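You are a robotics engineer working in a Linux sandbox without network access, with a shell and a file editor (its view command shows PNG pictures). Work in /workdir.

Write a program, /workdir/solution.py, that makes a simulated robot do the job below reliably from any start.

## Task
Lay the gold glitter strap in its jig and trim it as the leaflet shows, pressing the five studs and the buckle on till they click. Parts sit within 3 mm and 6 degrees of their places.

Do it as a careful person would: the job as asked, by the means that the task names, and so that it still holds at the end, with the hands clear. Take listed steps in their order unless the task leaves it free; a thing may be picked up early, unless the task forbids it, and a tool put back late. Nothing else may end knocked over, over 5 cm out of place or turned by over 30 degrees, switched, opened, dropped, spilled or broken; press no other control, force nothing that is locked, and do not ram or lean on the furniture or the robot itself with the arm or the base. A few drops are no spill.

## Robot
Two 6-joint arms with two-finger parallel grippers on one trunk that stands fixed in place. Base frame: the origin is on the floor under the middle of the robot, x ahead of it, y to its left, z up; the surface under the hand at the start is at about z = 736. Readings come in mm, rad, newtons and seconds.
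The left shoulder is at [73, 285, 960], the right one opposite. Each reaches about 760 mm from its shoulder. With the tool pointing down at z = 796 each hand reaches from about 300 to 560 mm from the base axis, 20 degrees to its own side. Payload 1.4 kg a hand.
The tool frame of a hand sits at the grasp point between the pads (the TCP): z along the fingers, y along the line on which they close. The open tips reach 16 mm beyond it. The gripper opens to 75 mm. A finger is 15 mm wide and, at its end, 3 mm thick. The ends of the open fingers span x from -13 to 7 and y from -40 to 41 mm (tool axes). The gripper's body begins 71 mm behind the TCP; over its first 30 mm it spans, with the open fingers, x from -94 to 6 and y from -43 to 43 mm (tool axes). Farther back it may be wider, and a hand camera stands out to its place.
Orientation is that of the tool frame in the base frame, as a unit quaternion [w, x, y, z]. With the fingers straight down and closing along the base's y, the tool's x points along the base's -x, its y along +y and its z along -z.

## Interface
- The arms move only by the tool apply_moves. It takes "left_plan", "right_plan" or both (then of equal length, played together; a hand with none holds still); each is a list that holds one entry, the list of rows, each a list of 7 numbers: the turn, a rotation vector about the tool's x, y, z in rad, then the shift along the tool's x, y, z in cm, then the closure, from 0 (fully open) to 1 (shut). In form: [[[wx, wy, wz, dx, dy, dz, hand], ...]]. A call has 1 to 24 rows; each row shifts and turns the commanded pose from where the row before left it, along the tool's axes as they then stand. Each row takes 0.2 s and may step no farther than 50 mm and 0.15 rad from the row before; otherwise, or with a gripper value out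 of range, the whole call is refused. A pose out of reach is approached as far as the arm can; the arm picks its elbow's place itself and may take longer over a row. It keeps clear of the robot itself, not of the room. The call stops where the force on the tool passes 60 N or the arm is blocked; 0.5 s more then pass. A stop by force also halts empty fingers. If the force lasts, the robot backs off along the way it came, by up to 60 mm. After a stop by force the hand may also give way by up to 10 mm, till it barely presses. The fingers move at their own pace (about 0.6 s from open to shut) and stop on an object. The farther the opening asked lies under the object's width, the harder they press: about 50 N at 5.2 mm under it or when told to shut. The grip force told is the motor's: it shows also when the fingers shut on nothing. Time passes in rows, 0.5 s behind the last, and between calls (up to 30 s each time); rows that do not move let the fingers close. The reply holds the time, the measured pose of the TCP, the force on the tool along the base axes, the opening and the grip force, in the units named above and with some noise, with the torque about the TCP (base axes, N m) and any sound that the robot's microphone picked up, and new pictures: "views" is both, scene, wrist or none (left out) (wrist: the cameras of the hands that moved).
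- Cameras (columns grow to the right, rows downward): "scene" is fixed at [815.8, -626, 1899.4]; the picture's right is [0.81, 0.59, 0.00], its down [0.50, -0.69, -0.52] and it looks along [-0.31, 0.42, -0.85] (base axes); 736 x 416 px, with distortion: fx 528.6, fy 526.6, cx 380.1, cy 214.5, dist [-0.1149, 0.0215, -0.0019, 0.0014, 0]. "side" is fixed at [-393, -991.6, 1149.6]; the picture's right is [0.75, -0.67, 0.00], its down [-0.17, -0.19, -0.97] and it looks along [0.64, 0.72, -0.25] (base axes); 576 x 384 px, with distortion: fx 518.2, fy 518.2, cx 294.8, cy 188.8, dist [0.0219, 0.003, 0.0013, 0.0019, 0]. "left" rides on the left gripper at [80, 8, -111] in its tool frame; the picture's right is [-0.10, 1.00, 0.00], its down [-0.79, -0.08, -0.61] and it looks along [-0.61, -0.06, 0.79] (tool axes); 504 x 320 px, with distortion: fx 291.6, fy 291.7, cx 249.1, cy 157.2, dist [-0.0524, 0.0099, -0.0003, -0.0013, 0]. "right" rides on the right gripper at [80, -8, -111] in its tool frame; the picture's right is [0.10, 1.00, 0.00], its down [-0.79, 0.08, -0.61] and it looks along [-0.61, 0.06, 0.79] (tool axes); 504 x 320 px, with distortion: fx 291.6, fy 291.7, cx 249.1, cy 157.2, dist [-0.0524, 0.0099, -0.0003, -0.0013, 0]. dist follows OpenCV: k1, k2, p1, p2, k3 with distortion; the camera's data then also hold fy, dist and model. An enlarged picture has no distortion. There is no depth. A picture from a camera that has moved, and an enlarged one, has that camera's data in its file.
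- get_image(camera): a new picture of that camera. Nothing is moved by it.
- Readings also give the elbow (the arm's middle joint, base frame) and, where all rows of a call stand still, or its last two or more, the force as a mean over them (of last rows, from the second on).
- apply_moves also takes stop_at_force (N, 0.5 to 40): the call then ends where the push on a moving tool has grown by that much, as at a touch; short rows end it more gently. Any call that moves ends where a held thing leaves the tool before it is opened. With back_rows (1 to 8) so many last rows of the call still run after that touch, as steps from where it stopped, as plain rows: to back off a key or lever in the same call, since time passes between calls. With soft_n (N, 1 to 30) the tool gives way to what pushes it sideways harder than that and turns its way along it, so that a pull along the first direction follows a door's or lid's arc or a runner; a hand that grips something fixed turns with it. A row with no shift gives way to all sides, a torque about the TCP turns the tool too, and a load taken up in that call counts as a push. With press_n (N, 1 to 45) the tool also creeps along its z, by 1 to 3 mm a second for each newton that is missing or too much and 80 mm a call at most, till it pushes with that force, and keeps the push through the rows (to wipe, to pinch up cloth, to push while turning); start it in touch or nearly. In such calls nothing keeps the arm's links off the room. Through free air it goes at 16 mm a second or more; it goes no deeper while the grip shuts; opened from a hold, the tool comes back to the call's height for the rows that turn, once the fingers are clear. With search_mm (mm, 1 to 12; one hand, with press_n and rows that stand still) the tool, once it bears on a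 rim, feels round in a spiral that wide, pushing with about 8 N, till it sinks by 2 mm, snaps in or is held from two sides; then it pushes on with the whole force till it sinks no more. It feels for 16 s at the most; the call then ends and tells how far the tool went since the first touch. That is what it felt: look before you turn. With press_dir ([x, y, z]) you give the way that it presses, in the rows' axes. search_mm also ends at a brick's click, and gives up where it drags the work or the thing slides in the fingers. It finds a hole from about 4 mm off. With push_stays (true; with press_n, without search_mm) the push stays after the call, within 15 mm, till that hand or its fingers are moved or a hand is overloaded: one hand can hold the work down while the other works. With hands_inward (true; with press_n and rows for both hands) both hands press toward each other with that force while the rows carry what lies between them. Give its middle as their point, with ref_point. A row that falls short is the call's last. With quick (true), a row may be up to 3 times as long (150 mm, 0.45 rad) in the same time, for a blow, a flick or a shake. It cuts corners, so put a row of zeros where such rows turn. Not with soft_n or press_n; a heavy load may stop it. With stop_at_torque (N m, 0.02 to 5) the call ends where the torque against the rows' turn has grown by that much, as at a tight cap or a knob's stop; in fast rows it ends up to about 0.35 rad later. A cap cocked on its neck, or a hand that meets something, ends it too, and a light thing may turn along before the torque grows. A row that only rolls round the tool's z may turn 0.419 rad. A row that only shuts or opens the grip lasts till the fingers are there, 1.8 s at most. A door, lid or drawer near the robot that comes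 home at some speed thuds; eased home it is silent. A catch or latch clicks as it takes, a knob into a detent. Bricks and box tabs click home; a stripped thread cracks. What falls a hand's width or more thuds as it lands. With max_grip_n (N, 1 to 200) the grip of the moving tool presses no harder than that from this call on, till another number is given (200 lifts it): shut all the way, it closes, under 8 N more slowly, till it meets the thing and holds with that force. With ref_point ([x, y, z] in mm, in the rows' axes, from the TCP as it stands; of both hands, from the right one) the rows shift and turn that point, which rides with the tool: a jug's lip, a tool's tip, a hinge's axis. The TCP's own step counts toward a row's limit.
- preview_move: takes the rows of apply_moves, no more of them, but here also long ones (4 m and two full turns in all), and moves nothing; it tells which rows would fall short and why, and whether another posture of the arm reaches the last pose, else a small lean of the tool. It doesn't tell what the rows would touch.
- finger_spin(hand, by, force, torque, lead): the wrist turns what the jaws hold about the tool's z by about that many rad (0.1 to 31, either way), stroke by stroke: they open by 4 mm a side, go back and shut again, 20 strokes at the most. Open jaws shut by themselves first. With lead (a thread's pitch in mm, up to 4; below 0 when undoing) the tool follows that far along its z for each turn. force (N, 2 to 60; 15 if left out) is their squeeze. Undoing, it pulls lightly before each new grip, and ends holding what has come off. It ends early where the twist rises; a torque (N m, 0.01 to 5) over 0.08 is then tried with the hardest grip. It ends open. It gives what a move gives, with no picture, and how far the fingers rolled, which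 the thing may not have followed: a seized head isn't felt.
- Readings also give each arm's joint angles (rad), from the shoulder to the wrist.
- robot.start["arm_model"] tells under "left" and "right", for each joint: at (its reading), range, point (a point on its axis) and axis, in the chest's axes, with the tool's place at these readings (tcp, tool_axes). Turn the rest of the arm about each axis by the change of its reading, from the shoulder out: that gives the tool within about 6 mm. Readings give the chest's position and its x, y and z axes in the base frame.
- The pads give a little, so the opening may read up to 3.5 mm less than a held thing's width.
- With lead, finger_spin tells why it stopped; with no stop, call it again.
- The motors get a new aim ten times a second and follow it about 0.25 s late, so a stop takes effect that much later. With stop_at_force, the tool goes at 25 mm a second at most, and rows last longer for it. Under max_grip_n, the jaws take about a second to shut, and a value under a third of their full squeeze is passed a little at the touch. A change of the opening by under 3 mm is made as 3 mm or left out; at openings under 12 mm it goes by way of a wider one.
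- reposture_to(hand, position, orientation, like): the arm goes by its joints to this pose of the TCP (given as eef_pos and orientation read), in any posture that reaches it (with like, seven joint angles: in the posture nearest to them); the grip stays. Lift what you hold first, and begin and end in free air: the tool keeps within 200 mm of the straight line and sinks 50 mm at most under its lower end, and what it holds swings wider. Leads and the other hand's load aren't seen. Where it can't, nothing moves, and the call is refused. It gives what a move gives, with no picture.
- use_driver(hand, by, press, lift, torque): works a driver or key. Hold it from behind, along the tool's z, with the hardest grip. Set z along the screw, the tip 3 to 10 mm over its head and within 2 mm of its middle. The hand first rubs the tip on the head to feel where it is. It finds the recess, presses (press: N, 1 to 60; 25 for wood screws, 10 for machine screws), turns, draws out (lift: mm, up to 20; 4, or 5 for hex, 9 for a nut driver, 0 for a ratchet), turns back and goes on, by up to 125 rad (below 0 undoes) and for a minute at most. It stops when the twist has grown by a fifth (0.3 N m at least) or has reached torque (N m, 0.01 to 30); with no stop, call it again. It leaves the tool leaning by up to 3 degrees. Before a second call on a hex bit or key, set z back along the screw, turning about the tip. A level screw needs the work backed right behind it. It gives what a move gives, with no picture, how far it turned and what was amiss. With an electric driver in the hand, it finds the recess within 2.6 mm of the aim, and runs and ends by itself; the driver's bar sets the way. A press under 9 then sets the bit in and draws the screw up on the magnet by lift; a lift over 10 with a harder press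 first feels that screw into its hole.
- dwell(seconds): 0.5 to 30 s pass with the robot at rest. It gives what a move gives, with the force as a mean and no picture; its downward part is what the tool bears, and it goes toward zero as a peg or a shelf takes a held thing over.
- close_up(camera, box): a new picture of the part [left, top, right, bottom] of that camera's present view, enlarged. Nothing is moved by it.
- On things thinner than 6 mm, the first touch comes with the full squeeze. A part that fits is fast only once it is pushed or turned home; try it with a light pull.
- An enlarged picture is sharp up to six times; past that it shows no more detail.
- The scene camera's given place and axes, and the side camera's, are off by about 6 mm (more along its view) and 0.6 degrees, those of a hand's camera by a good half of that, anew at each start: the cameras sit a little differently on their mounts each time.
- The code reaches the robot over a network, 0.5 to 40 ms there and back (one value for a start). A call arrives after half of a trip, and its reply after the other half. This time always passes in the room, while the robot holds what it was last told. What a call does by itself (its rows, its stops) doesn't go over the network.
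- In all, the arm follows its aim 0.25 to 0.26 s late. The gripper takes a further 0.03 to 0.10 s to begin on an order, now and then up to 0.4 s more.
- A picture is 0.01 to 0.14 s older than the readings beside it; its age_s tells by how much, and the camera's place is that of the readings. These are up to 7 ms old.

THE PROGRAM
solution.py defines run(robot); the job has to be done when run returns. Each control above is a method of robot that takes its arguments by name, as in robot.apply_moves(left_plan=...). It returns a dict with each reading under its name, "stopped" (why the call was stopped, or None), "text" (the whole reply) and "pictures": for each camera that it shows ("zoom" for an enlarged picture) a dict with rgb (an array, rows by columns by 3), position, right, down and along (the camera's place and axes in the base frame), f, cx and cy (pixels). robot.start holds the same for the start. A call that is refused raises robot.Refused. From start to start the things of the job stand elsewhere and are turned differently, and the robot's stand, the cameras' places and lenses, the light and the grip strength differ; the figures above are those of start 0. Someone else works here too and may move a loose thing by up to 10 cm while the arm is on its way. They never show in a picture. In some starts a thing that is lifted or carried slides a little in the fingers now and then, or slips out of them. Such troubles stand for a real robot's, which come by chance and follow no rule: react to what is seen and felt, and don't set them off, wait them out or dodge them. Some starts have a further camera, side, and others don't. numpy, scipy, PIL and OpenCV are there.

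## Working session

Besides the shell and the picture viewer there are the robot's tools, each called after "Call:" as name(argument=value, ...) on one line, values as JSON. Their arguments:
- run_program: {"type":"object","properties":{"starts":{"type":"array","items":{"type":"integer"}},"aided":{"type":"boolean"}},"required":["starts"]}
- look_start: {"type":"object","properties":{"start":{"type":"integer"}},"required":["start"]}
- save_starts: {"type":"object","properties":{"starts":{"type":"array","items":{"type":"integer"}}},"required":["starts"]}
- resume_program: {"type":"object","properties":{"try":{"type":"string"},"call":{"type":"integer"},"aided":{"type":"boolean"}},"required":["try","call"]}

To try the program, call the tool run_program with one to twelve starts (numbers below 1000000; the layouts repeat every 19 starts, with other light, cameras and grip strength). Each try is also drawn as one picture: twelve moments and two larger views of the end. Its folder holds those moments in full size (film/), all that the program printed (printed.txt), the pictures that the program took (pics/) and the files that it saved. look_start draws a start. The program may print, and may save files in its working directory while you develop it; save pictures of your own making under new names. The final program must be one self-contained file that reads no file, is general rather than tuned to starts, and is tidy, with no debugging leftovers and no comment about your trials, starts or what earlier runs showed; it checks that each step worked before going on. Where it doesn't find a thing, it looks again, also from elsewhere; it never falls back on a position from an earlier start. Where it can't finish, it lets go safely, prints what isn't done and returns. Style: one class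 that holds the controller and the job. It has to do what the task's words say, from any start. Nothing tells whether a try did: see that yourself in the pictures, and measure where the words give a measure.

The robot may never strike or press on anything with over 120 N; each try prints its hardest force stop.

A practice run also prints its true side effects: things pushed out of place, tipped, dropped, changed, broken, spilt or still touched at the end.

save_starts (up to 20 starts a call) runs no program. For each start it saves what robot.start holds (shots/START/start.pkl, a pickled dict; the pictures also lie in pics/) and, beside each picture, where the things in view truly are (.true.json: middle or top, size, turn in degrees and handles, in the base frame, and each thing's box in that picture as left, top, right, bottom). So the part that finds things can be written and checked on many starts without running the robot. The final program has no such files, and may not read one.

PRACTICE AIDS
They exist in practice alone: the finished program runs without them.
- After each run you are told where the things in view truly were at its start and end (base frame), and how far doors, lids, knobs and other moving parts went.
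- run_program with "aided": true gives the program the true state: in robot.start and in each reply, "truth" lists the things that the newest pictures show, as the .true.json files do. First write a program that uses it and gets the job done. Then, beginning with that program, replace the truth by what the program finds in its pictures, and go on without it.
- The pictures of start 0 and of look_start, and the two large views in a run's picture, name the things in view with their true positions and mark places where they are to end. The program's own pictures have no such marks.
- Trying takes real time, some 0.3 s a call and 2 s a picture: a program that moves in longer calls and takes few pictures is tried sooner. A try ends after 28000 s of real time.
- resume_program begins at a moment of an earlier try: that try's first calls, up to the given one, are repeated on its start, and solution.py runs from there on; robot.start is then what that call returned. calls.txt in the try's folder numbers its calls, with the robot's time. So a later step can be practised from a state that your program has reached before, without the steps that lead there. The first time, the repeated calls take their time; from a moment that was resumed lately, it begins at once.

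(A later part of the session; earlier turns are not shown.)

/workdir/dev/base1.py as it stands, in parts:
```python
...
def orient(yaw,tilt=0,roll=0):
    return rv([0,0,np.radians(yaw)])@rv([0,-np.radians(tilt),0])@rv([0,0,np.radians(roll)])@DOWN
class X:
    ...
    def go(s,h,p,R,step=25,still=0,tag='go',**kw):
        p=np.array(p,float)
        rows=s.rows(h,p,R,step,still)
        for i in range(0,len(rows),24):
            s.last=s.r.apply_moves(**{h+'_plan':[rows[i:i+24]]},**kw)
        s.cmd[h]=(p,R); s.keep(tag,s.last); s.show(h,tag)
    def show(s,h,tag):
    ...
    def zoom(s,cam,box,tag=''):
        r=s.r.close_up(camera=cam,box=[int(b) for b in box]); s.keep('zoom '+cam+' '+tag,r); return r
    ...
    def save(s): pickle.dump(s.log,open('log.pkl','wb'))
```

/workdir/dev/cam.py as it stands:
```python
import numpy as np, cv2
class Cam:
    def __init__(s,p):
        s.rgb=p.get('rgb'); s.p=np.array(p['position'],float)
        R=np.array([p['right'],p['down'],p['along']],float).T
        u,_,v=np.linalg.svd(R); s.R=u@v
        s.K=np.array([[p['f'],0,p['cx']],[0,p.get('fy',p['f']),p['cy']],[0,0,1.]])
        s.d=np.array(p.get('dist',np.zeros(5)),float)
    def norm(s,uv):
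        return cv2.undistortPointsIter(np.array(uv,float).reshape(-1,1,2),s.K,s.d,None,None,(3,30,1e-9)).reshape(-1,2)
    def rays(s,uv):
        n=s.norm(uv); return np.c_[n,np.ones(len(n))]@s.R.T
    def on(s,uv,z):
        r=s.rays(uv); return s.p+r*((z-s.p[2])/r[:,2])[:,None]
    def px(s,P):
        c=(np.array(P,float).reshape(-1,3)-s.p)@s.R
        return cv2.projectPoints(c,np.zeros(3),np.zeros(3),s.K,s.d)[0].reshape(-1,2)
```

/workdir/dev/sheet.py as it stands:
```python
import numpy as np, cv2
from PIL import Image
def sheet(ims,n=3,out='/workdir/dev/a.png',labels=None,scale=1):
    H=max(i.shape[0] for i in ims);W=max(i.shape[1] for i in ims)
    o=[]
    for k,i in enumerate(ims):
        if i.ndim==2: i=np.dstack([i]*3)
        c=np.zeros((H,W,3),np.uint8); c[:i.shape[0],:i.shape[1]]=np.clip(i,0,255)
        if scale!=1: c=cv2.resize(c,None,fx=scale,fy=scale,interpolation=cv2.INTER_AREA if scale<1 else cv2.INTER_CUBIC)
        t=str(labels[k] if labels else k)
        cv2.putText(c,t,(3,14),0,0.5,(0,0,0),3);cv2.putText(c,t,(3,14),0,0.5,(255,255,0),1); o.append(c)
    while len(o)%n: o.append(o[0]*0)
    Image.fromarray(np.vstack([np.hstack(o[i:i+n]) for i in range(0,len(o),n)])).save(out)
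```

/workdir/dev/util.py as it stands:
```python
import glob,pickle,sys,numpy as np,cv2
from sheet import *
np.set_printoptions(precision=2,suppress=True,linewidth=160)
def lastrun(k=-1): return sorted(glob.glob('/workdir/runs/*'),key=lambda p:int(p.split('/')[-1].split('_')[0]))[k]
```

View /workdir/dev/a.png

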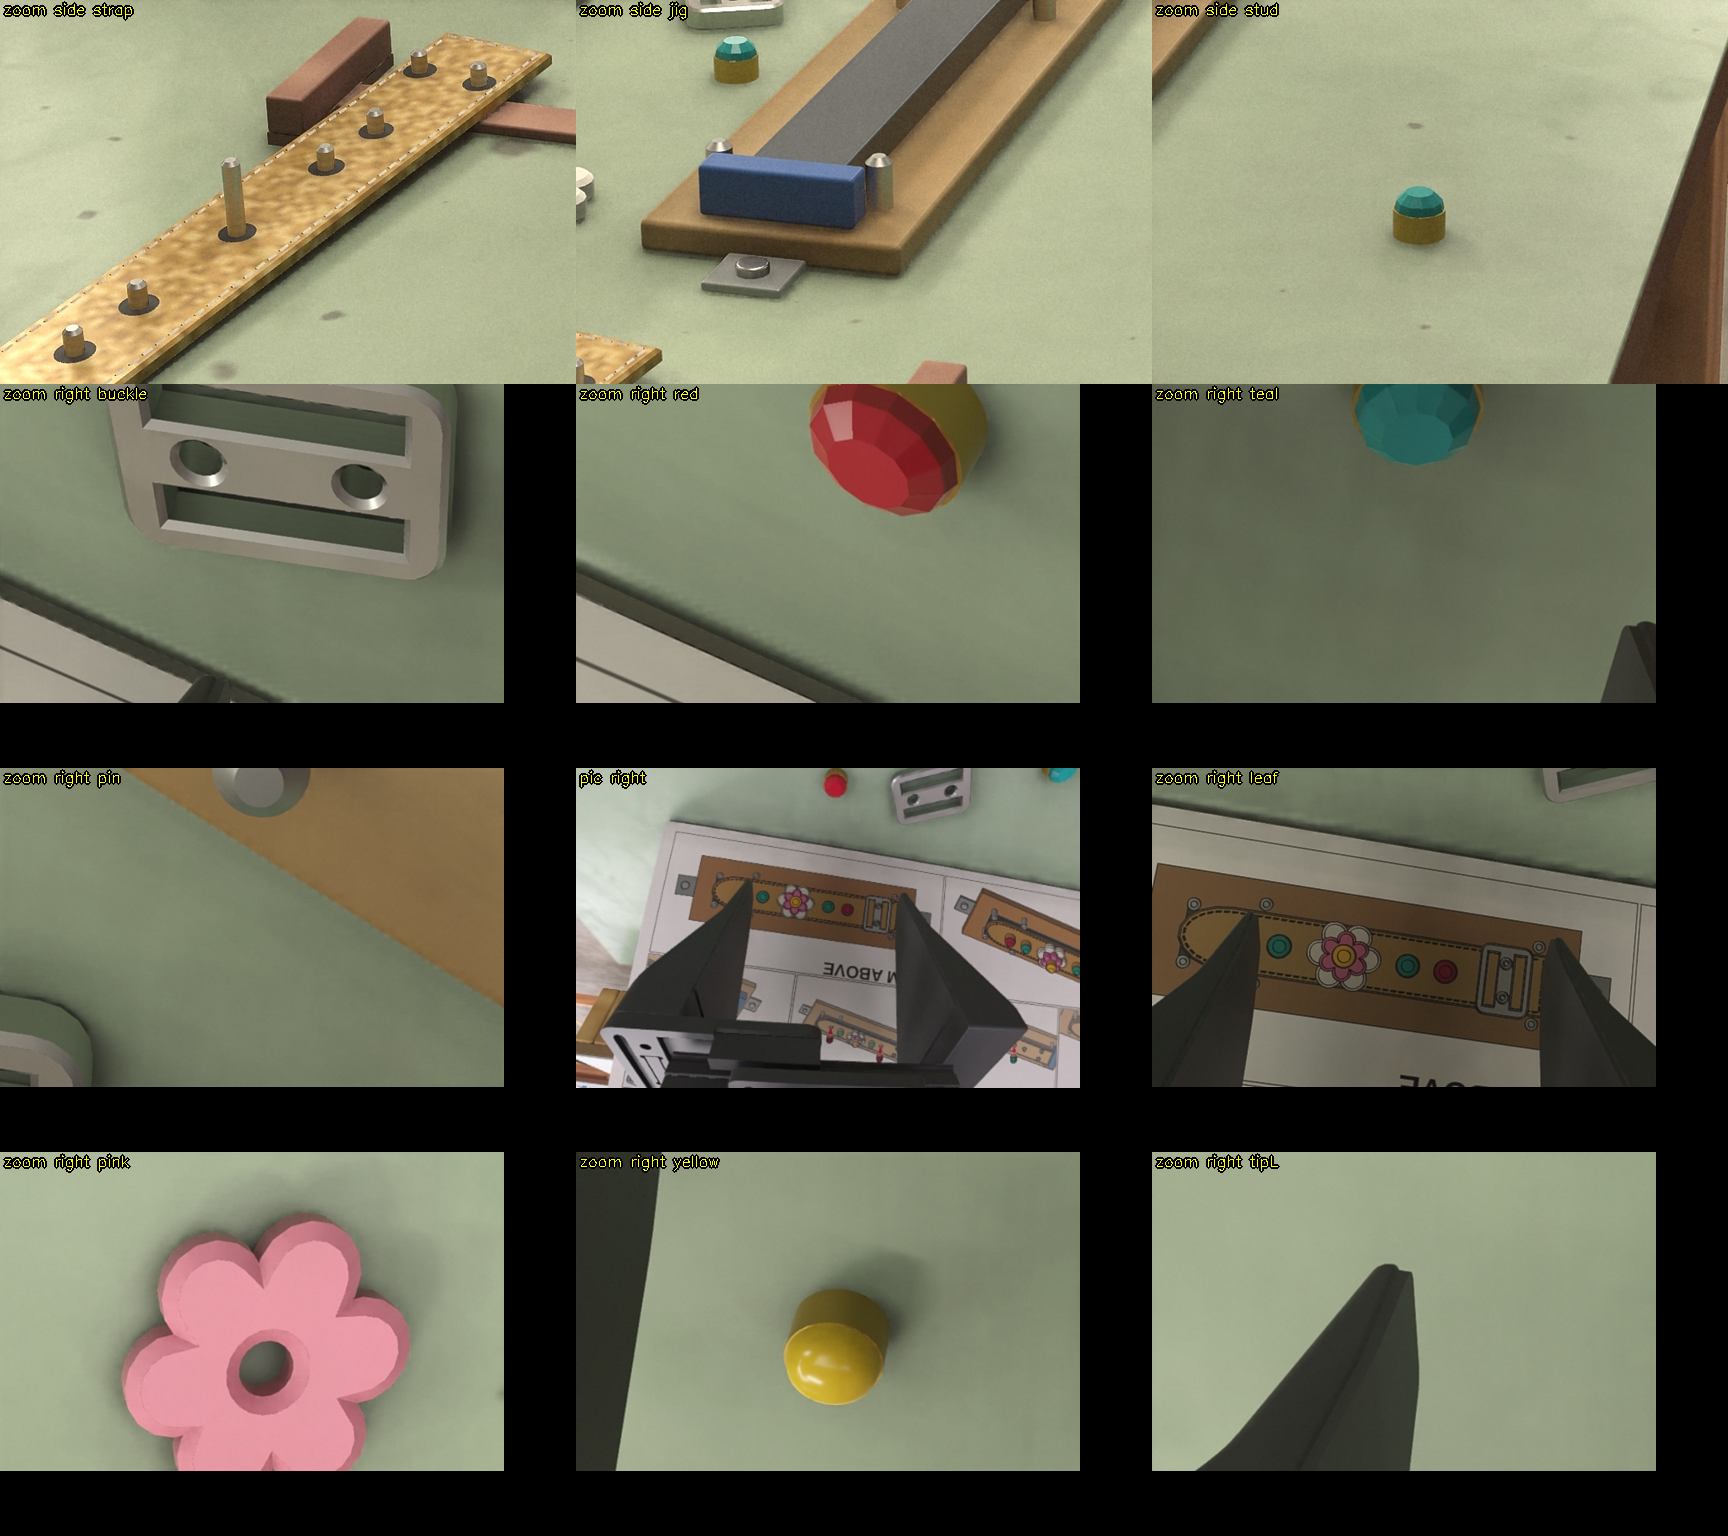

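View /workdir/dev/b.png

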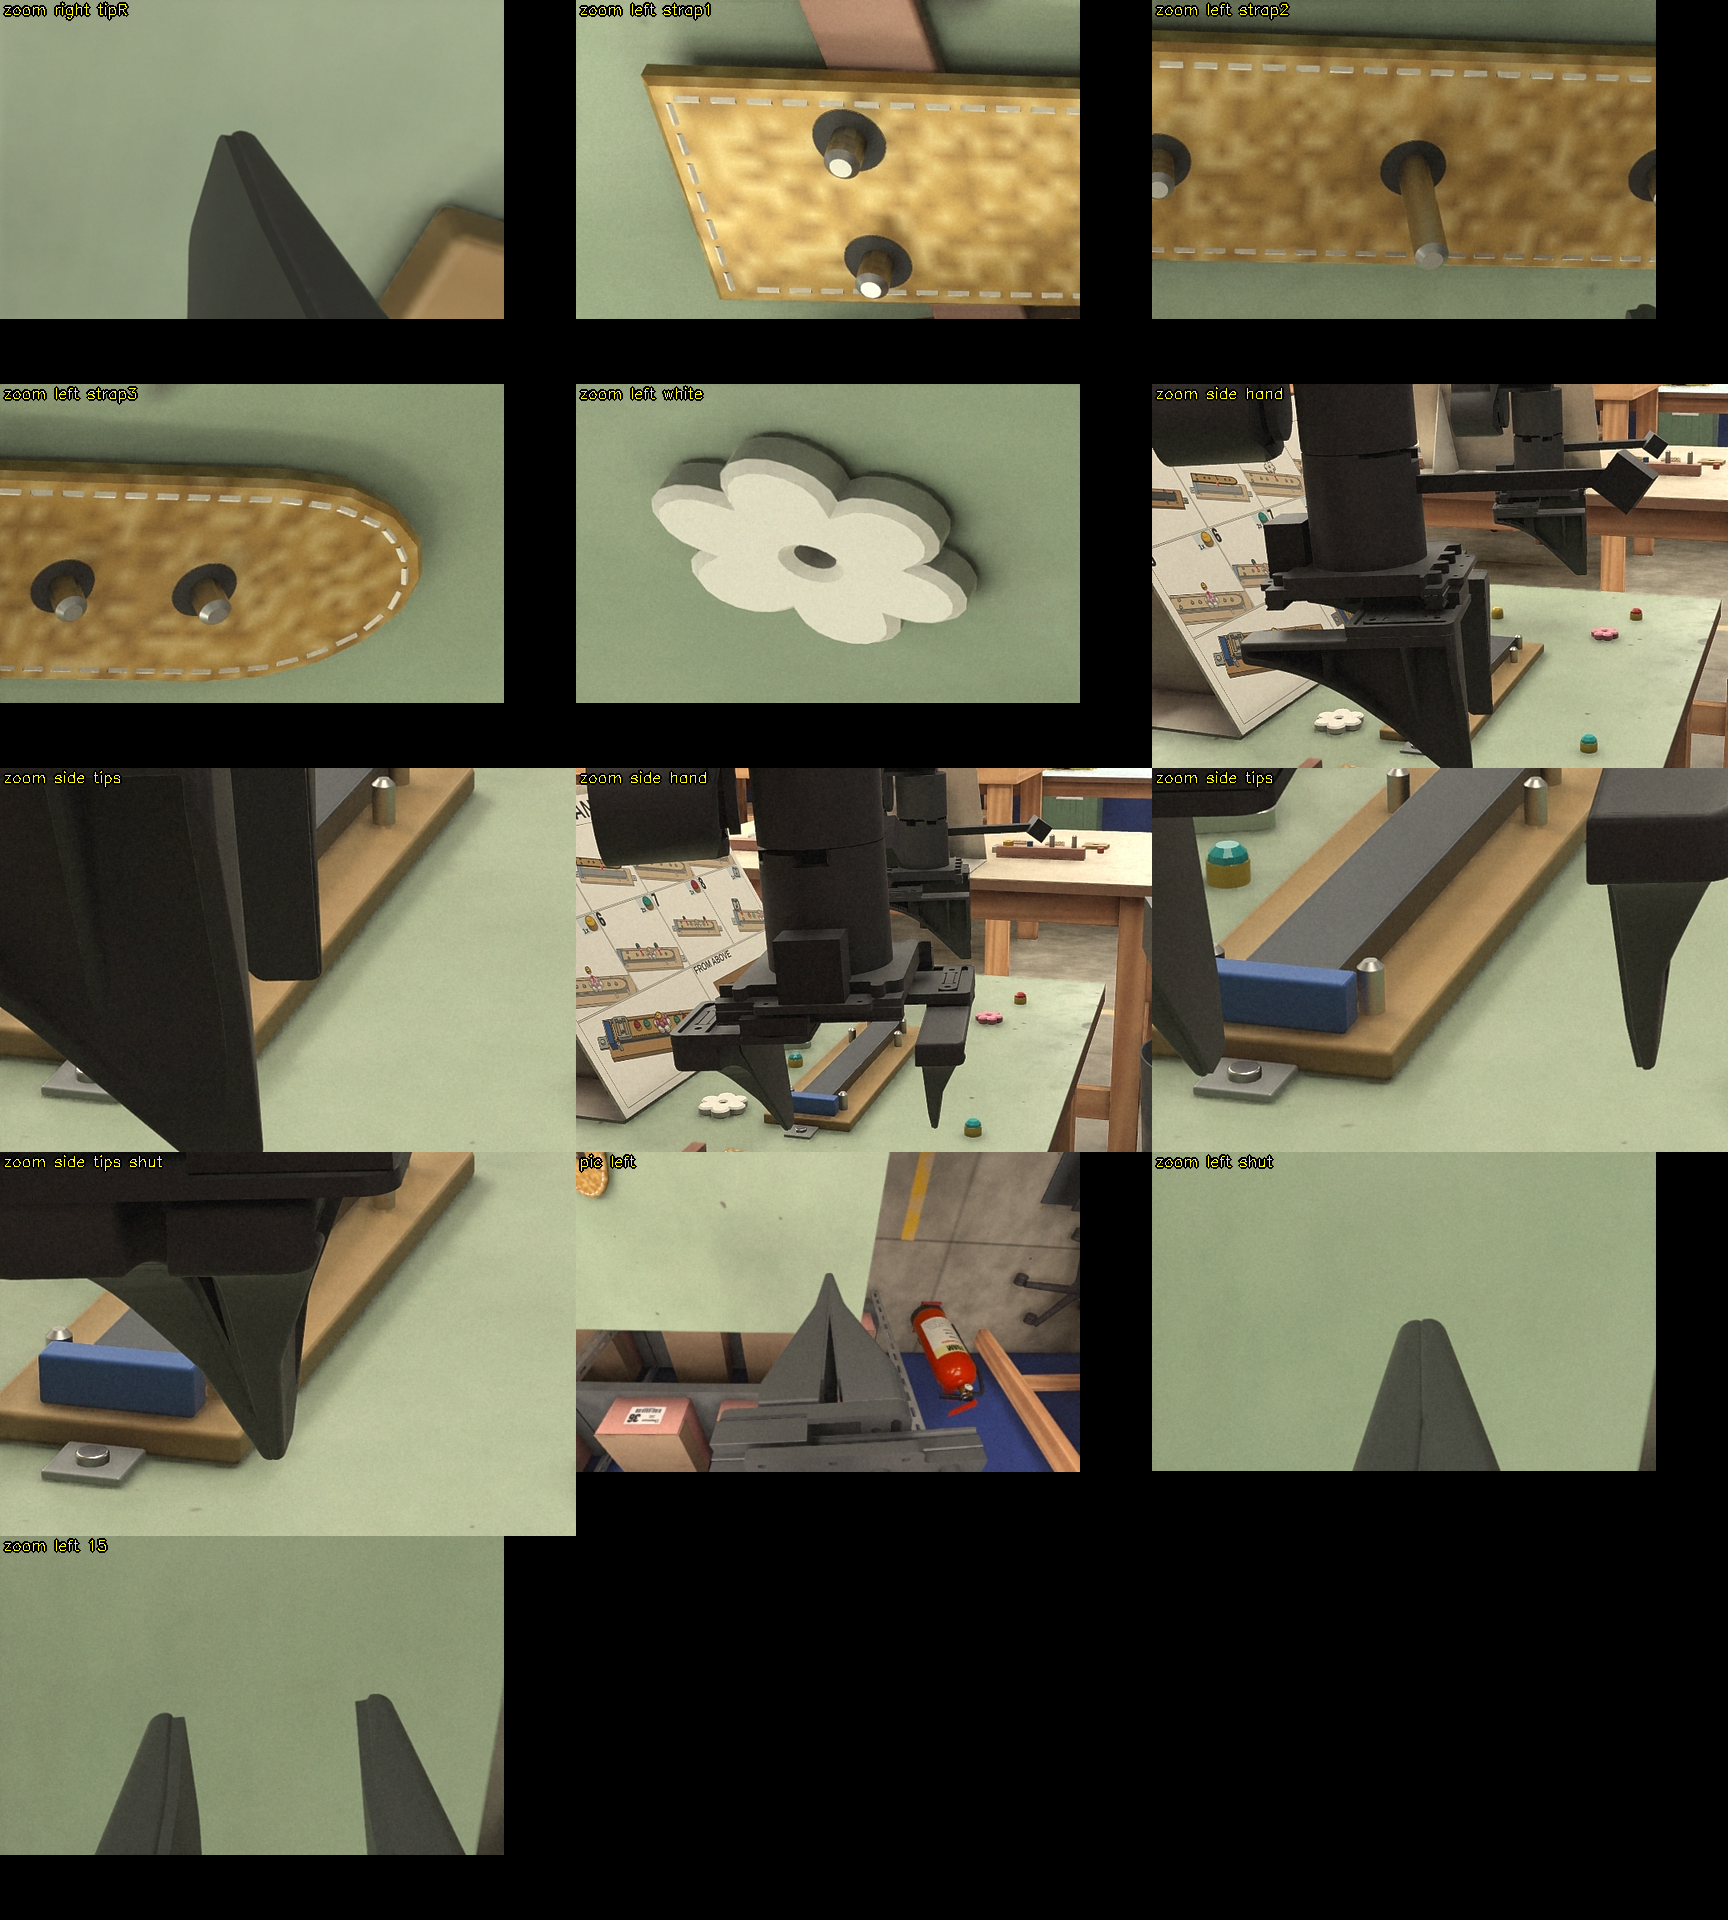

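```bash
cd /workdir
cat > dev/t4.py <<'E'
from util import *; from cam import *; import json
def load(run,n):
    p=json.load(open(f'runs/{run}/pics/{n}.json')); p['rgb']=np.array(Image.open(f'runs/{run}/pics/{n}.png').convert('RGB')); return Cam(p)
c=load('002_start3','008_zoom'); s=217/230; zt=744
P=lambda uv,h: c.on([[uv[0]-736,uv[1]]],zt+h*s)[0]
a=(P((1322,201),26)+P((1315,274),26))/2
u=P((1329,209),18)-P((853,160),18); u/=np.linalg.norm(u); v=np.cross([0,0,1],u)
for n,uv,h in [('pin',(1322,201),26),('pin',(1315,274),26),('pin',(1233,177),26),('pin',(1221,279),26),('pin',(868,137),26),('bed',(853,160),18),('bed',(1329,209),18),('bed',(1323,266),18),('plate',(823,113),8),('plate',(1378,172),8),('plate',(1364,330),8),('blk',(828,137),26),('blk',(853,139),26),('screw',(785,189),4),('screw',(1396,257),4),('tab',(1417,237),2),('tab',(1413,283),2)]:
    d=(P(uv,h)-a)/s; print(n,round(d@u,1),round(d@v,1))
# leaflet top view, rectified on the plate's corners
im=np.array(Image.open('runs/002_start3/leaf10.png').convert('RGB'))
src=np.float32([[836-736,975-832],[1321-736,1036-832],[1291-736,1150-832],[822-736,1089-832]])
k=5
H=cv2.getPerspectiveTransform(src,np.float32([[0,0],[274,0],[274,80],[0,80]])*k+20)
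Image.fromarray(cv2.warpPerspective(im,H,(274*k+40,80*k+40),flags=cv2.INTER_CUBIC)).save('dev/a.png')
E
python3 dev/t4.py
```

```text
pin 0.1 17.8
pin -0.1 -17.8
pin -42.6 25.0
pin -43.5 -24.8
pin -216.3 26.3
bed -223.0 16.5
bed 4.2 16.5
bed 3.7 -11.5
plate -242.1 41.3
plate 26.5 40.2
plate 26.1 -37.8
blk -235.2 24.3
blk -223.3 24.5
screw -255.6 2.6
screw 38.7 0.2
tab 48.1 11.7
tab 47.9 -11.1
```

View /workdir/dev/a.png

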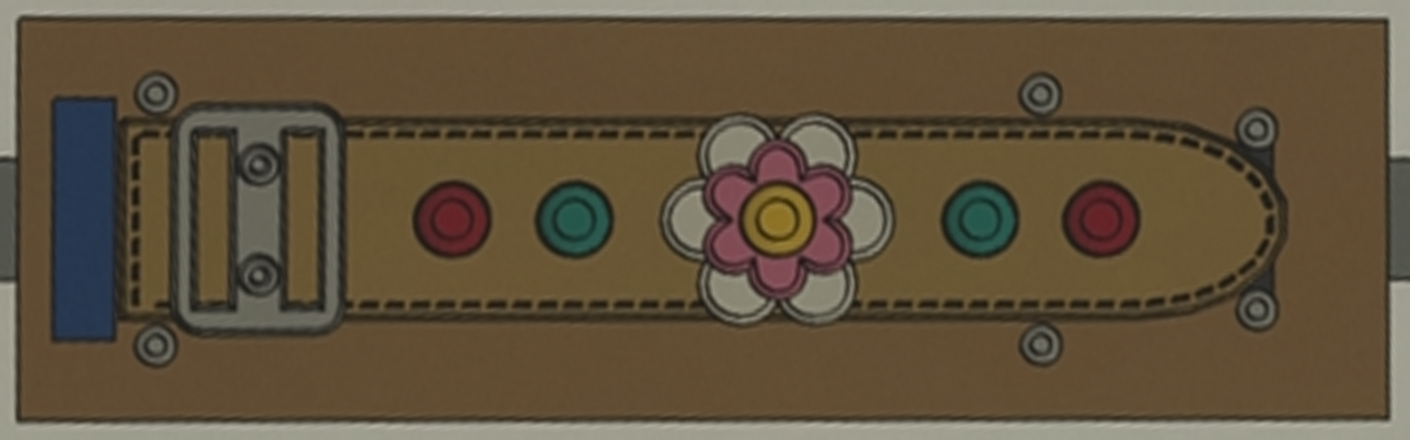

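```bash
cd /workdir; mkdir -p src; cat > src/a_head.py <<'E'
"""Lay the glitter strap in its jig and trim it as the leaflet shows.

Lengths are in mm, angles in rad, forces in N. A pose is a 4 x 4 matrix in the base frame.
"""
from itertools import product
from types import SimpleNamespace as Record

import cv2
import numpy as np
from numpy.linalg import inv, norm
from scipy import ndimage
from scipy.optimize import least_squares
from scipy.spatial import ConvexHull
from scipy.spatial.transform import Rotation

DEG = np.pi / 180
UP = np.array([0.0, 0.0, 1.0])


# ---------------------------------------------------------------- poses

def pose(place=(0, 0, 0), turn=(0, 0, 0)):
    """The pose with this place and rotation vector."""
    out = np.eye(4)
    out[:3, :3] = cv2.Rodrigues(np.array(turn, float))[0]
    out[:3, 3] = place
    return out


def apply(frame, points):
    return np.asarray(points, float) @ frame[:3, :3].T + frame[:3, 3]


def nudged(frame, twist):
    """The pose shifted by twist[:3] and turned about its own place by twist[3:]."""
    out = pose(frame[:3, 3] + twist[:3], twist[3:6])
    out[:3, :3] = out[:3, :3] @ frame[:3, :3]
    return out


def twist_between(first, second):
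    """The twist that nudges the first pose into the second."""
    turn = Rotation.from_matrix(second[:3, :3] @ first[:3, :3].T).as_rotvec()
    return np.r_[second[:3, 3] - first[:3, 3], turn]


def raised(frame, height):
    return pose(height * UP) @ frame


def heading(frame):
    return np.arctan2(frame[1, 0], frame[0, 0])


def lean(frame):
    return np.arccos(np.clip(frame[2, 2], -1, 1))


def unit(vectors):
    return vectors / np.maximum(norm(vectors, axis=-1, keepdims=True), 1e-12)


E
cat > src/b_shapes.py <<'E'
# ---------------------------------------------------------------- shapes of the things

def circle(radius, z, at=(0, 0), count=24):
    angle = np.arange(count) * 2 * np.pi / count
    return np.c_[at[0] + radius * np.cos(angle), at[1] + radius * np.sin(angle), np.full(count, z)]


def lathe(profile, at=(0, 0), count=24):
    """Corners of a round body with this (radius, height) profile."""
    return np.vstack([circle(radius, z, at, count) for radius, z in profile])


def block(xs, ys, zs, bevel=0.0):
    corners = np.array(list(product(xs, ys, zs)), float)
    inward = -bevel * np.sign(corners - corners.mean(0))
    return np.vstack([corners + inward * (1 - axis) for axis in np.eye(3)])


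def solids_of(clouds):
    """The face planes of the convex hulls of some point clouds."""
    planes = [np.unique(ConvexHull(cloud).equations.round(5), axis=0) for cloud in clouds]
    return Record(planes=np.vstack(planes), first=np.cumsum([0] + [len(p) for p in planes[:-1]]))


def outside(solids, points):
    """About how far each point lies outside the nearest solid."""
    heights = points @ solids.planes[:, :3].T + solids.planes[:, 3]
    return np.maximum.reduceat(heights, solids.first, axis=1).min(1)


def hidden(solids, points, eye):
    """Whether a solid stands between each point and the eye."""
    heights = points @ solids.planes[:, :3].T + solids.planes[:, 3] + 0.05
    slopes = (eye - points) @ solids.planes[:, :3].T + 1e-9
    crossing = -heights / slopes
    enters = np.maximum.reduceat(np.where(slopes < 0, crossing, 0), solids.first, axis=1)
    leaves = np.minimum.reduceat(np.where(slopes > 0, crossing, 1), solids.first, axis=1)
    return (np.maximum(enters, 0) < np.minimum(leaves, 1)).any(1)


def edge_samples(start, end, normals, drawn, spacing):
    """Rows of place, direction, the two face normals, 'always shows' and length, along an edge."""
    length = norm(end - start)
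    count = max(1, round(length / spacing))
    return [np.r_[start + (end - start) * (i + 0.5) / count, (end - start) / length, *normals,
                  drawn, length / count] for i in range(count)]


def make_shape(bodies, lines=(), spacing=1.0):
    """A thing as a camera sees it: the outlines of its bodies, and closed lines on its top.

    Each body is a list of convex point clouds that are fused.
    """
    rows = []
    for body in bodies:
        for index, cloud in enumerate(body):
            hull = ConvexHull(cloud)
            normals, found = hull.equations[:, :3], []
            for face, neighbours in enumerate(hull.neighbors):
                for corner, other in enumerate(neighbours):
                    if face < other and normals[face] @ normals[other] < 0.9999:
                        ends = cloud[np.delete(hull.simplices[face], corner)]
                        found += edge_samples(*ends, normals[[face, other]], 0, spacing)
            found = np.array(found)
            if len(body) > 1:
                found = found[outside(solids_of(body[:index] + body[index + 1:]), found[:, :3]) > 0.02]
            rows += list(found)
    for line in lines:
        for ends in zip(line, np.roll(line, 1, axis=0)):
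            rows += edge_samples(*ends, (UP, UP), 1, spacing)
    rows = np.array(rows)
    clouds = [cloud for body in bodies for cloud in body]
    return Record(points=rows[:, :3], along=rows[:, 3:6], faces=rows[:, 6:12].reshape(-1, 2, 3),
                  drawn=rows[:, 12] > 0, length=rows[:, 13], solids=solids_of(clouds),
                  corners=np.vstack(clouds))


def jig_shape():
    pins = [(x, side * y) for x, y in ((-108, 25), (66.6, 25), (109.2, 18)) for side in (-1, 1)]
    clouds = [block((-135, 135), (-40, 40), (0, 8), 0.6), block((-116, 112), (-14, 14), (8, 18)),
              block((-128, -116), (-24, 24), (8, 26), 0.6)]
    clouds += [block((side * 135, side * 157), (-12, 12), (0, 2)) for side in (-1, 1)]
    clouds += [lathe([(4, 8), (4, 23), (2, 26)], at, 16) for at in pins]
    return make_shape([[cloud] for cloud in clouds], spacing=3)


def strap_shape():
    angle = np.linspace(-90, 90, 13) * DEG
    rim = np.r_[np.c_[85 + 30 * np.cos(angle), 20 * np.sin(angle)], [(-115, 20), (-115, -20)]]
    posts = [(FLOWER + x, 0) for x in (0, -64, -40, 40, 64)] + [(BUCKLE, -11), (BUCKLE, 11)]
    clouds = [np.array([(x, y, z) for x, y in rim for z in (0, 4)], float)]
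    clouds += [lathe([(2.5, 4), (2.5, top - 1), (1.5, top)], at, 12)
               for at, top in zip(posts, [28] + [10.5] * 6)]
    return make_shape([[cloud] for cloud in clouds], [circle(5.5, 4.1, at) for at in posts], 2)


FLOWER, BUCKLE = 14.5, -87.5


E
cat > src/c_vision.py <<'E'
# ---------------------------------------------------------------- fitting shapes to pictures

def make_view(picture, camera):
    """An undistorted picture with the pose of its camera."""
    tones = np.log(picture["rgb"].astype(np.float32) + 30)
    grey = tones.mean(2, keepdims=True)
    return Record(rgb=picture["rgb"], camera=camera, f=picture["f"],
                  middle=np.array([picture["cx"], picture["cy"]]),
                  size=np.array(picture["rgb"].shape[1::-1]),
                  tones=grey + 3 * (tones - grey), cover=np.zeros(tones.shape[:2], np.uint8))


def camera_of(picture):
    axes = np.array([picture["right"], picture["down"], picture["along"]]).T
    return pose(picture["position"], Rotation.from_matrix(axes).as_rotvec())


def project(view, points):
    seen = apply(inv(view.camera), points)
    return view.middle + view.f * seen[..., :2] / np.maximum(seen[..., 2:], 1)


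def on_level(view, pixels, z):
    """Where the rays through these pixels meet the height z."""
    flat = (np.asarray(pixels, float) - view.middle) / view.f
    rays = np.concatenate([flat, np.ones_like(flat[..., :1])], -1) @ view.camera[:3, :3].T
    return view.camera[:3, 3] + rays * (z - view.camera[2, 3]) / np.minimum(rays[..., 2:], -1e-3)


def sample(image, pixels):
    pixels = np.clip(pixels, -9, 9999).astype(np.float32)
    return cv2.remap(image, pixels[..., 0], pixels[..., 1], cv2.INTER_LINEAR, None, cv2.BORDER_REPLICATE)


def in_sight(view, pixels, border=3):
    """Whether pixels lie in the picture and aren't covered by the fingers or what they hold."""
    nearest = np.clip(pixels, border, view.size - 1 - border)
    index = nearest.round().astype(int)
    return (nearest == pixels).all(-1) & (view.cover[index[..., 1], index[..., 0]] == 0)


def outline(view, shape, frame, scale, most=500):
    """The edge points of a shape that show in a view, with their pixels and normals."""
    eye = apply(inv(frame), view.camera[:3, 3]) / scale
    facing = np.einsum("nkj,nj->nk", shape.faces, eye - shape.points) > 0
    index = np.flatnonzero((facing[:, 0] != facing[:, 1]) | (shape.drawn & facing[:, 0]))
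    whole = shape.length[index].sum()
    index = index[in_sight(view, project(view, apply(frame, scale * shape.points[index])))]
    share = shape.length[index].sum() / whole
    index = index[::len(index) // most + 1]
    if len(index):
        index = index[~hidden(shape.solids, shape.points[index], eye)]
    points = scale * shape.points[index]
    pixels = project(view, apply(frame, points))
    along = unit(project(view, apply(frame, points + 0.01 * shape.along[index])) - pixels)
    return Record(points=points, pixels=pixels, along=along, across=along[:, ::-1] * (1, -1),
                  weight=np.sqrt(shape.length[index]), share=share)


def edge_field(view, shrink):
    """The direction of the edge at each pixel of the shrunk picture, as a doubled angle."""
    tones = cv2.GaussianBlur(view.tones, (0, 0), max(1.0, 0.7 * shrink))
    grid = np.dstack(np.meshgrid(*[np.arange(0, side, shrink) for side in view.size]))
    down, right = np.gradient(sample(tones, grid), axis=(0, 1))
    slope = right + 1j * down
    field = (slope ** 2).sum(2) / ((np.abs(slope) ** 2).sum(2) + 0.05 ** 2)
    return (field * in_sight(view, grid, 0)).astype(np.complex64)


def search(view, shape, guesses, scale, reach, grain):
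    """Slide each guessed pose across the view, by up to reach; the poses, best first."""
    distance = norm(guesses[0][:3, 3] - view.camera[:3, 3])
    per_mm = view.f / max(apply(inv(view.camera), guesses[0][:3, 3])[2], 0.6 * distance)
    shrink = max(1.0, grain * per_mm)
    span = int(np.ceil(reach * per_mm / shrink))
    windows = np.lib.stride_tricks.sliding_window_view(
        np.pad(edge_field(view, shrink), span + 1), (2 * span + 1,) * 2)
    found = []
    for guess in guesses:
        edge = outline(view, shape, guess, scale, 250)
        if len(edge.points) < 15:
            continue
        cells = (edge.pixels / shrink).round().astype(int) + 1
        wanted = np.conj(edge.across @ (1, 1j)) ** 2 * edge.weight / edge.weight.sum()
        scores = np.tensordot(wanted.astype(np.complex64), windows[cells[:, 1], cells[:, 0]], 1).real
        shift = (np.array(np.unravel_index(scores.argmax(), scores.shape))[::-1] - span) * shrink
        depth = np.median(apply(inv(view.camera) @ guess, edge.points)[:, 2])
        found.append((scores.max(), pose(view.camera[:3, :2] @ shift * depth / view.f) @ guess))
    return [frame for _, frame in sorted(found, key=lambda entry: -entry[0])]


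def nearest_edges(view, edge, span):
    """For each outline point, the offset of the likeliest edge across it, and how clear that is."""
    steps = np.arange(-span - 2, span + 3)
    lines = edge.pixels[:, None] + steps[:, None] * edge.across[:, None]
    strips = [sample(view.tones, lines + k * edge.along[:, None]) for k in range(-3, 4)]
    slope = norm(ndimage.gaussian_filter1d(np.mean(strips, 0), 1.0, axis=1, order=1), axis=2)
    askew = norm(ndimage.gaussian_filter1d(sum(strips[4:]) - sum(strips[:3]), 1.0, axis=1), axis=2) / 12
    before, here, after = slope[:, 1:-3], slope[:, 2:-2], slope[:, 3:-1]
    clear = here ** 2 / (here ** 2 + (3 * askew[:, 2:-2]) ** 2 + 0.03 ** 2) * (here >= before) * (here > after)
    best = (clear * np.sqrt(here) * np.exp(-(steps[2:-2] / span) ** 2)).argmax(1)
    before, here, after, clear = (a[np.arange(len(best)), best] for a in (before, here, after, clear))
    return best - span + np.clip(0.5 * (after - before) / (2 * here - before - after + 1e-9), -1, 1), clear


def refine(views, shape, frame, scale, prior, spread, grain):
    """Fit a pose to the edges in the views; it is held to the prior within spread (mm, rad)."""
    fit = Record(frame=frame, quality=0.0, share=0.0, error=np.full(6, np.inf))
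    stiffness = np.diag(1 / np.square(spread))
    for width in grain * np.array([3, 3, 2, 2, 1.4, 1, 1, 0.7, 0.7]):
        normal, pull = stiffness.copy(), stiffness @ twist_between(frame, prior)
        met = total = share = 0
        for view in views:
            edge = outline(view, shape, frame, scale)
            if len(edge.points) < 15:
                continue
            points = apply(frame, edge.points)
            depth = apply(inv(view.camera), points)[:, 2]
            span = max(2, round(width * view.f / np.median(depth)))
            offset, clear = nearest_edges(view, edge, span)
            sideways = ((edge.pixels - view.middle) * edge.across).sum(1)
            shift = np.c_[view.f * edge.across, -sideways] / depth[:, None] @ view.camera[:3, :3].T
            rows = np.c_[shift, np.cross(points - frame[:3, 3], shift)]
            weight = edge.weight * clear / (1 + (offset / (0.45 * span)) ** 2) ** 2
            normal += 0.3 * rows.T @ (rows * weight[:, None])
            pull += 0.3 * rows.T @ (weight * offset)
            met, total, share = met + weight.sum(), total + edge.weight.sum(), share + edge.share
        if not total:
            break
        frame = nudged(frame, np.linalg.solve(normal, pull))
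        fit = Record(frame=frame, quality=met / total, share=share, error=np.sqrt(np.diag(inv(normal))))
    return fit


def locate(views, shape, guesses, scale, reach, spread, grain, tries=3):
    """The best fit of a shape near any of the guessed poses."""
    found = search(views[0], shape, guesses, scale, reach, grain)[:tries] or guesses[:1]
    fits = [refine(views, shape, frame, scale, frame, spread, grain) for frame in found]
    return max(fits, key=lambda fit: fit.quality)


E
cat > dev/lib.py <<'E'
import glob as _g
for _f in sorted(_g.glob('/workdir/src/*.py')): exec(compile(open(_f).read(),_f,'exec'))
from util import *
import time
def draw(view,items,scale,k=1):
    im=cv2.resize(view.rgb,None,fx=k,fy=k,interpolation=cv2.INTER_CUBIC) if k!=1 else view.rgb.copy()
    for shape,frame in items:
        e=outline(view,shape,frame,scale,2000)
        for p in ((e.pixels+.5)*k-.5).round().astype(int): im[p[1],p[0]]=(255,0,255); im[p[1]+1,p[0]]=(255,0,255) if k>1 else im[p[1]+1,p[0]]
    return im
E
cat > dev/t5.py <<'E'
from lib import *
L=pickle.load(open('runs/004_start6/log.pkl','rb'))
J=jig_shape(); print(len(J.points),len(J.solids.planes))
J0=pose([478,-98,737],[0,0,-101*DEG])
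ims=[];out=[]
for i,(t,r,c,l) in enumerate([e for e in L if e[0].startswith('zoom')]):
    p=r['pictures']['zoom']; v=make_view(p,camera_of(p))
    t0=time.time()
    G=[nudged(J0,[0,0,dz,a*DEG,b*DEG,y*DEG]) for dz in (-8,0,8) for y in (-6,-3,0,3,6) for a,b in [(0,0),(3,0),(-3,0),(0,3),(0,-3)]]
    v.cover[235:]=1
    f=locate([v],J,G,1.0,25,[20]*3+[.1]*3,1.5,6)
    print(i,t,round(f.quality,2),round(f.share,2),twist_between(J0,f.frame)*[1,1,1,57.3,57.3,57.3],f.error*[1,1,1,57.3,57.3,57.3],round(time.time()-t0,2))
    ims.append(draw(v,[(J,f.frame)],1.0,1.5)); out.append((t.split()[1],p,l,f))
pickle.dump(out,open('dev/fits.pkl','wb'))
idx=[0,2,5,11]
sheet([ims[i] for i in idx],2,labels=idx)
E
python3 dev/t5.py
```

```text
2544 274
0 zoom right  0.51 0.98 [-4.1  -0.79  1.26  2.47 -0.26 -1.07] [0.32 0.35 0.75 0.44 0.8  0.19] 0.17
1 zoom right  0.48 0.82 [-7.08 -1.61  5.79  3.54  4.15 -0.95] [0.36 0.4  0.85 0.46 0.65 0.23] 0.17
2 zoom right  0.61 0.65 [-6.79 -6.47  1.9   3.31  3.36 -0.87] [0.24 0.85 0.52 0.41 0.48 0.11] 0.2
3 zoom right  0.47 1.0 [-2.92 -4.23  2.28  2.72 -0.4  -1.51] [0.22 0.37 0.3  0.3  0.42 0.16] 0.19
4 zoom right  0.52 0.68 [-4.33 -0.84  3.41  3.41  0.09 -0.16] [0.69 0.52 0.81 0.34 0.5  0.29] 0.18
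5 zoom right  0.45 0.64 [-1.38 -9.97 -1.31  2.55  3.73 -1.94] [0.59 0.3  1.42 0.64 0.76 0.26] 0.18
6 zoom right  0.69 0.49 [ 3.39  0.34  3.4   4.12  2.02 -0.15] [0.43 0.92 0.66 0.33 0.44 0.19] 0.17
7 zoom right  0.34 0.54 [  6.84 -11.91  11.56   3.33  -0.8   -0.48] [1.19 1.19 1.61 1.07 0.97 0.6 ] 0.19
8 zoom right  0.4 0.56 [  8.15 -10.72   4.16  -0.07  -1.    -0.87] [0.42 1.4  2.16 1.27 0.99 0.21] 0.19
9 zoom right  0.4 0.58 [ 16.5  -13.6   11.56   1.03  -6.9   -0.74] [2.33 2.87 2.51 2.01 2.1  1.28] 0.21
10 zoom left  0.5 0.69 [  1.95 -11.97  14.52   0.     1.12   2.11] [1.   1.14 1.65 0.54 0.76 0.32] 0.21
11 zoom left  0.39 1.0 [  0.18 -25.14   9.26  -0.92  -0.25   1.82] [0.63 0.55 0.93 0.45 0.68 0.23] 0.17
12 zoom left  0.55 0.72 [  3.94 -21.02   8.02  -2.88  -2.23   1.53] [0.57 0.22 0.68 0.49 0.46 0.35] 0.2
13 zoom left  0.41 0.7 [ 1.53 -3.54 12.43 -2.64  2.3   0.68] [0.34 0.53 0.75 0.45 0.64 0.22] 0.2
14 zoom left  0.37 1.0 [ -0.2  -13.37  19.82  -2.02  -0.09   2.06] [0.9  0.75 0.78 0.45 0.5  0.4 ] 0.17
15 zoom left  0.64 0.09 [ 5.67 -8.96  3.98 -0.83 -3.44  0.85] [4.36 5.74 4.75 2.08 1.79 1.16] 0.1
16 zoom left  0.0 0.0 [ 0.  0. -8.  0.  0. -6.] [inf inf inf inf inf inf] 0.02
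17 zoom left  0.64 0.03 [-9.58 -2.04 10.73  1.67 -1.02 -4.1 ] [ 7.47 14.16 11.08  3.81  3.9   3.22] 0.1
18 zoom left  0.33 0.34 [ -8.95 -14.65  10.9    3.46   1.62   6.94] [3.87 0.95 3.45 1.14 1.46 1.07] 0.15
```

View /workdir/dev/a.png

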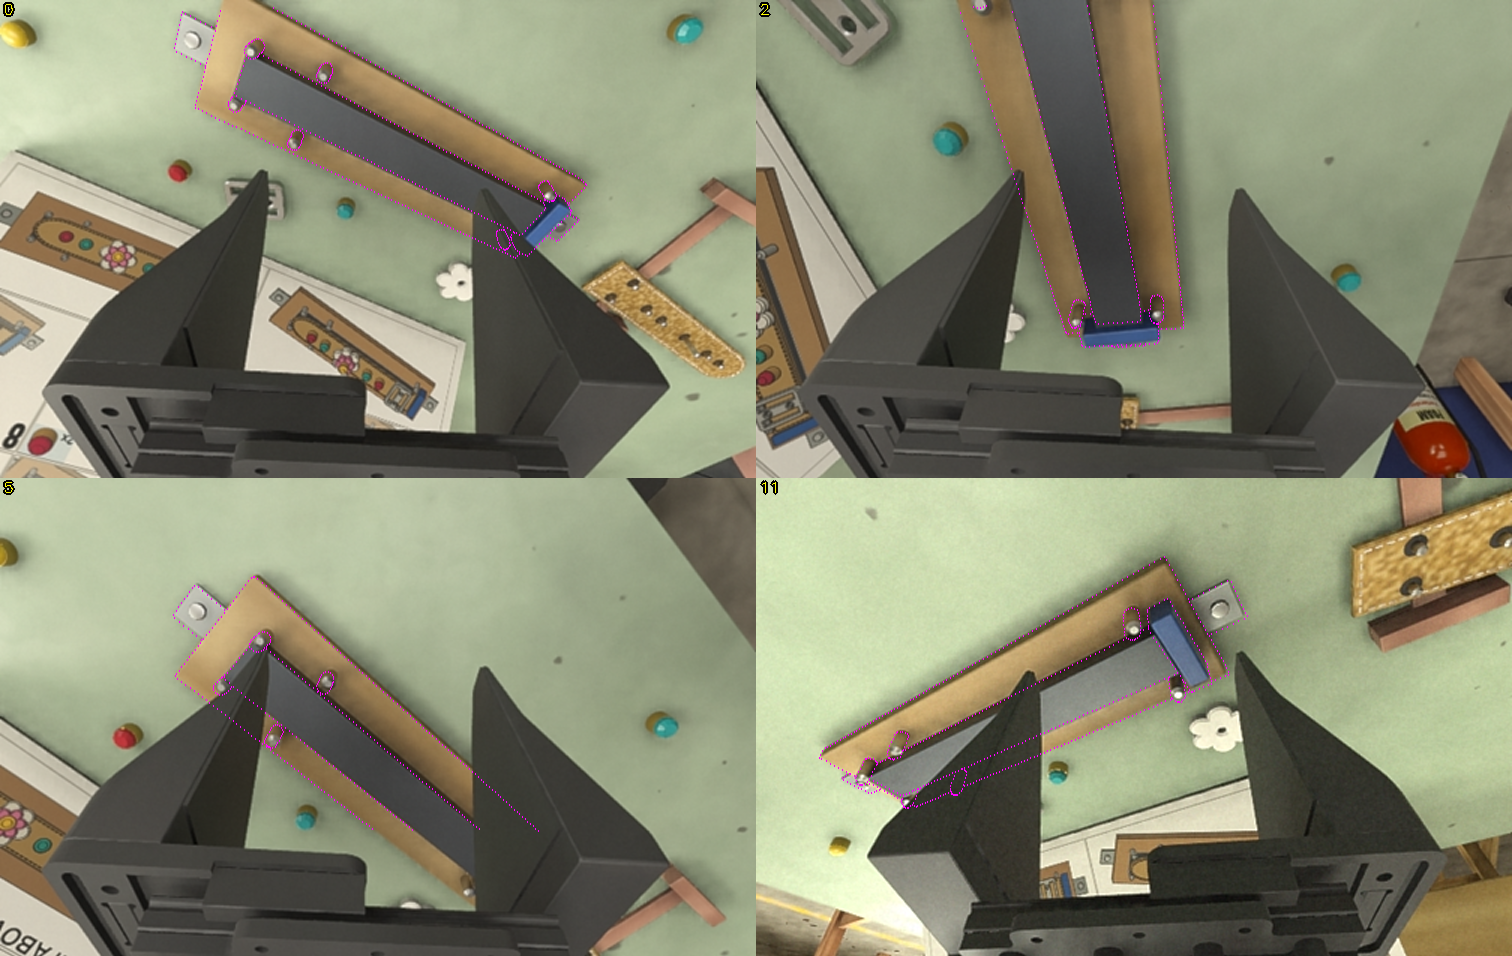

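```bash
cd /workdir; cat > dev/e3.py <<'E'
def run(robot):
    x=X(robot)
    T=robot.start['truth']
    key=int(T[1]['centre'][0])
    jig={577:(473,106,-77),397:(437,211,-81),599:(530,178,-99),356:(512,4,-96),581:(478,-105,-101)}[key]
    def zp(cam,P,k,tag=''):
        u,v=Cam(robot.start['pictures'][cam]).px(P)[0]
        W,H={'scene':(736,416),'side':(576,384)}.get(cam,(504,320))
        w,h=W/k,H/k; u=np.clip(u,w/2,W-w/2); v=np.clip(v,h/2,H-h/2)
        x.zoom(cam,[u-w/2,v-h/2,u+w/2,v+h/2],tag)
    try:
        x.go('left',[200,540,980],orient(60)); x.go('right',[200,-540,980],orient(-60))
        z=T[1]['foot_top_z'][0]
        for cam in ('scene','side'):
            a=np.radians(jig[2])
            for k in (-100,0,100): zp(cam,[jig[0]+k*np.cos(a),jig[1]+k*np.sin(a),z+10],6,'jig')
            a=np.radians(T[0]['yaw'])
            for k in (-65,65): zp(cam,np.array(T[0]['centre'])+[k*np.cos(a),k*np.sin(a),-8],6,'strap')
            for t in T[1:5]+[T[8]]: zp(cam,t['centre'],6,t['name'])
        x.log.append(('jig',jig,None,None))
    finally: x.save()
E
cat dev/kin.py dev/cam.py dev/base1.py dev/e3.py | sed 's/; s.show(h,tag)$//' > solution.py
```

```text
(no output)
```

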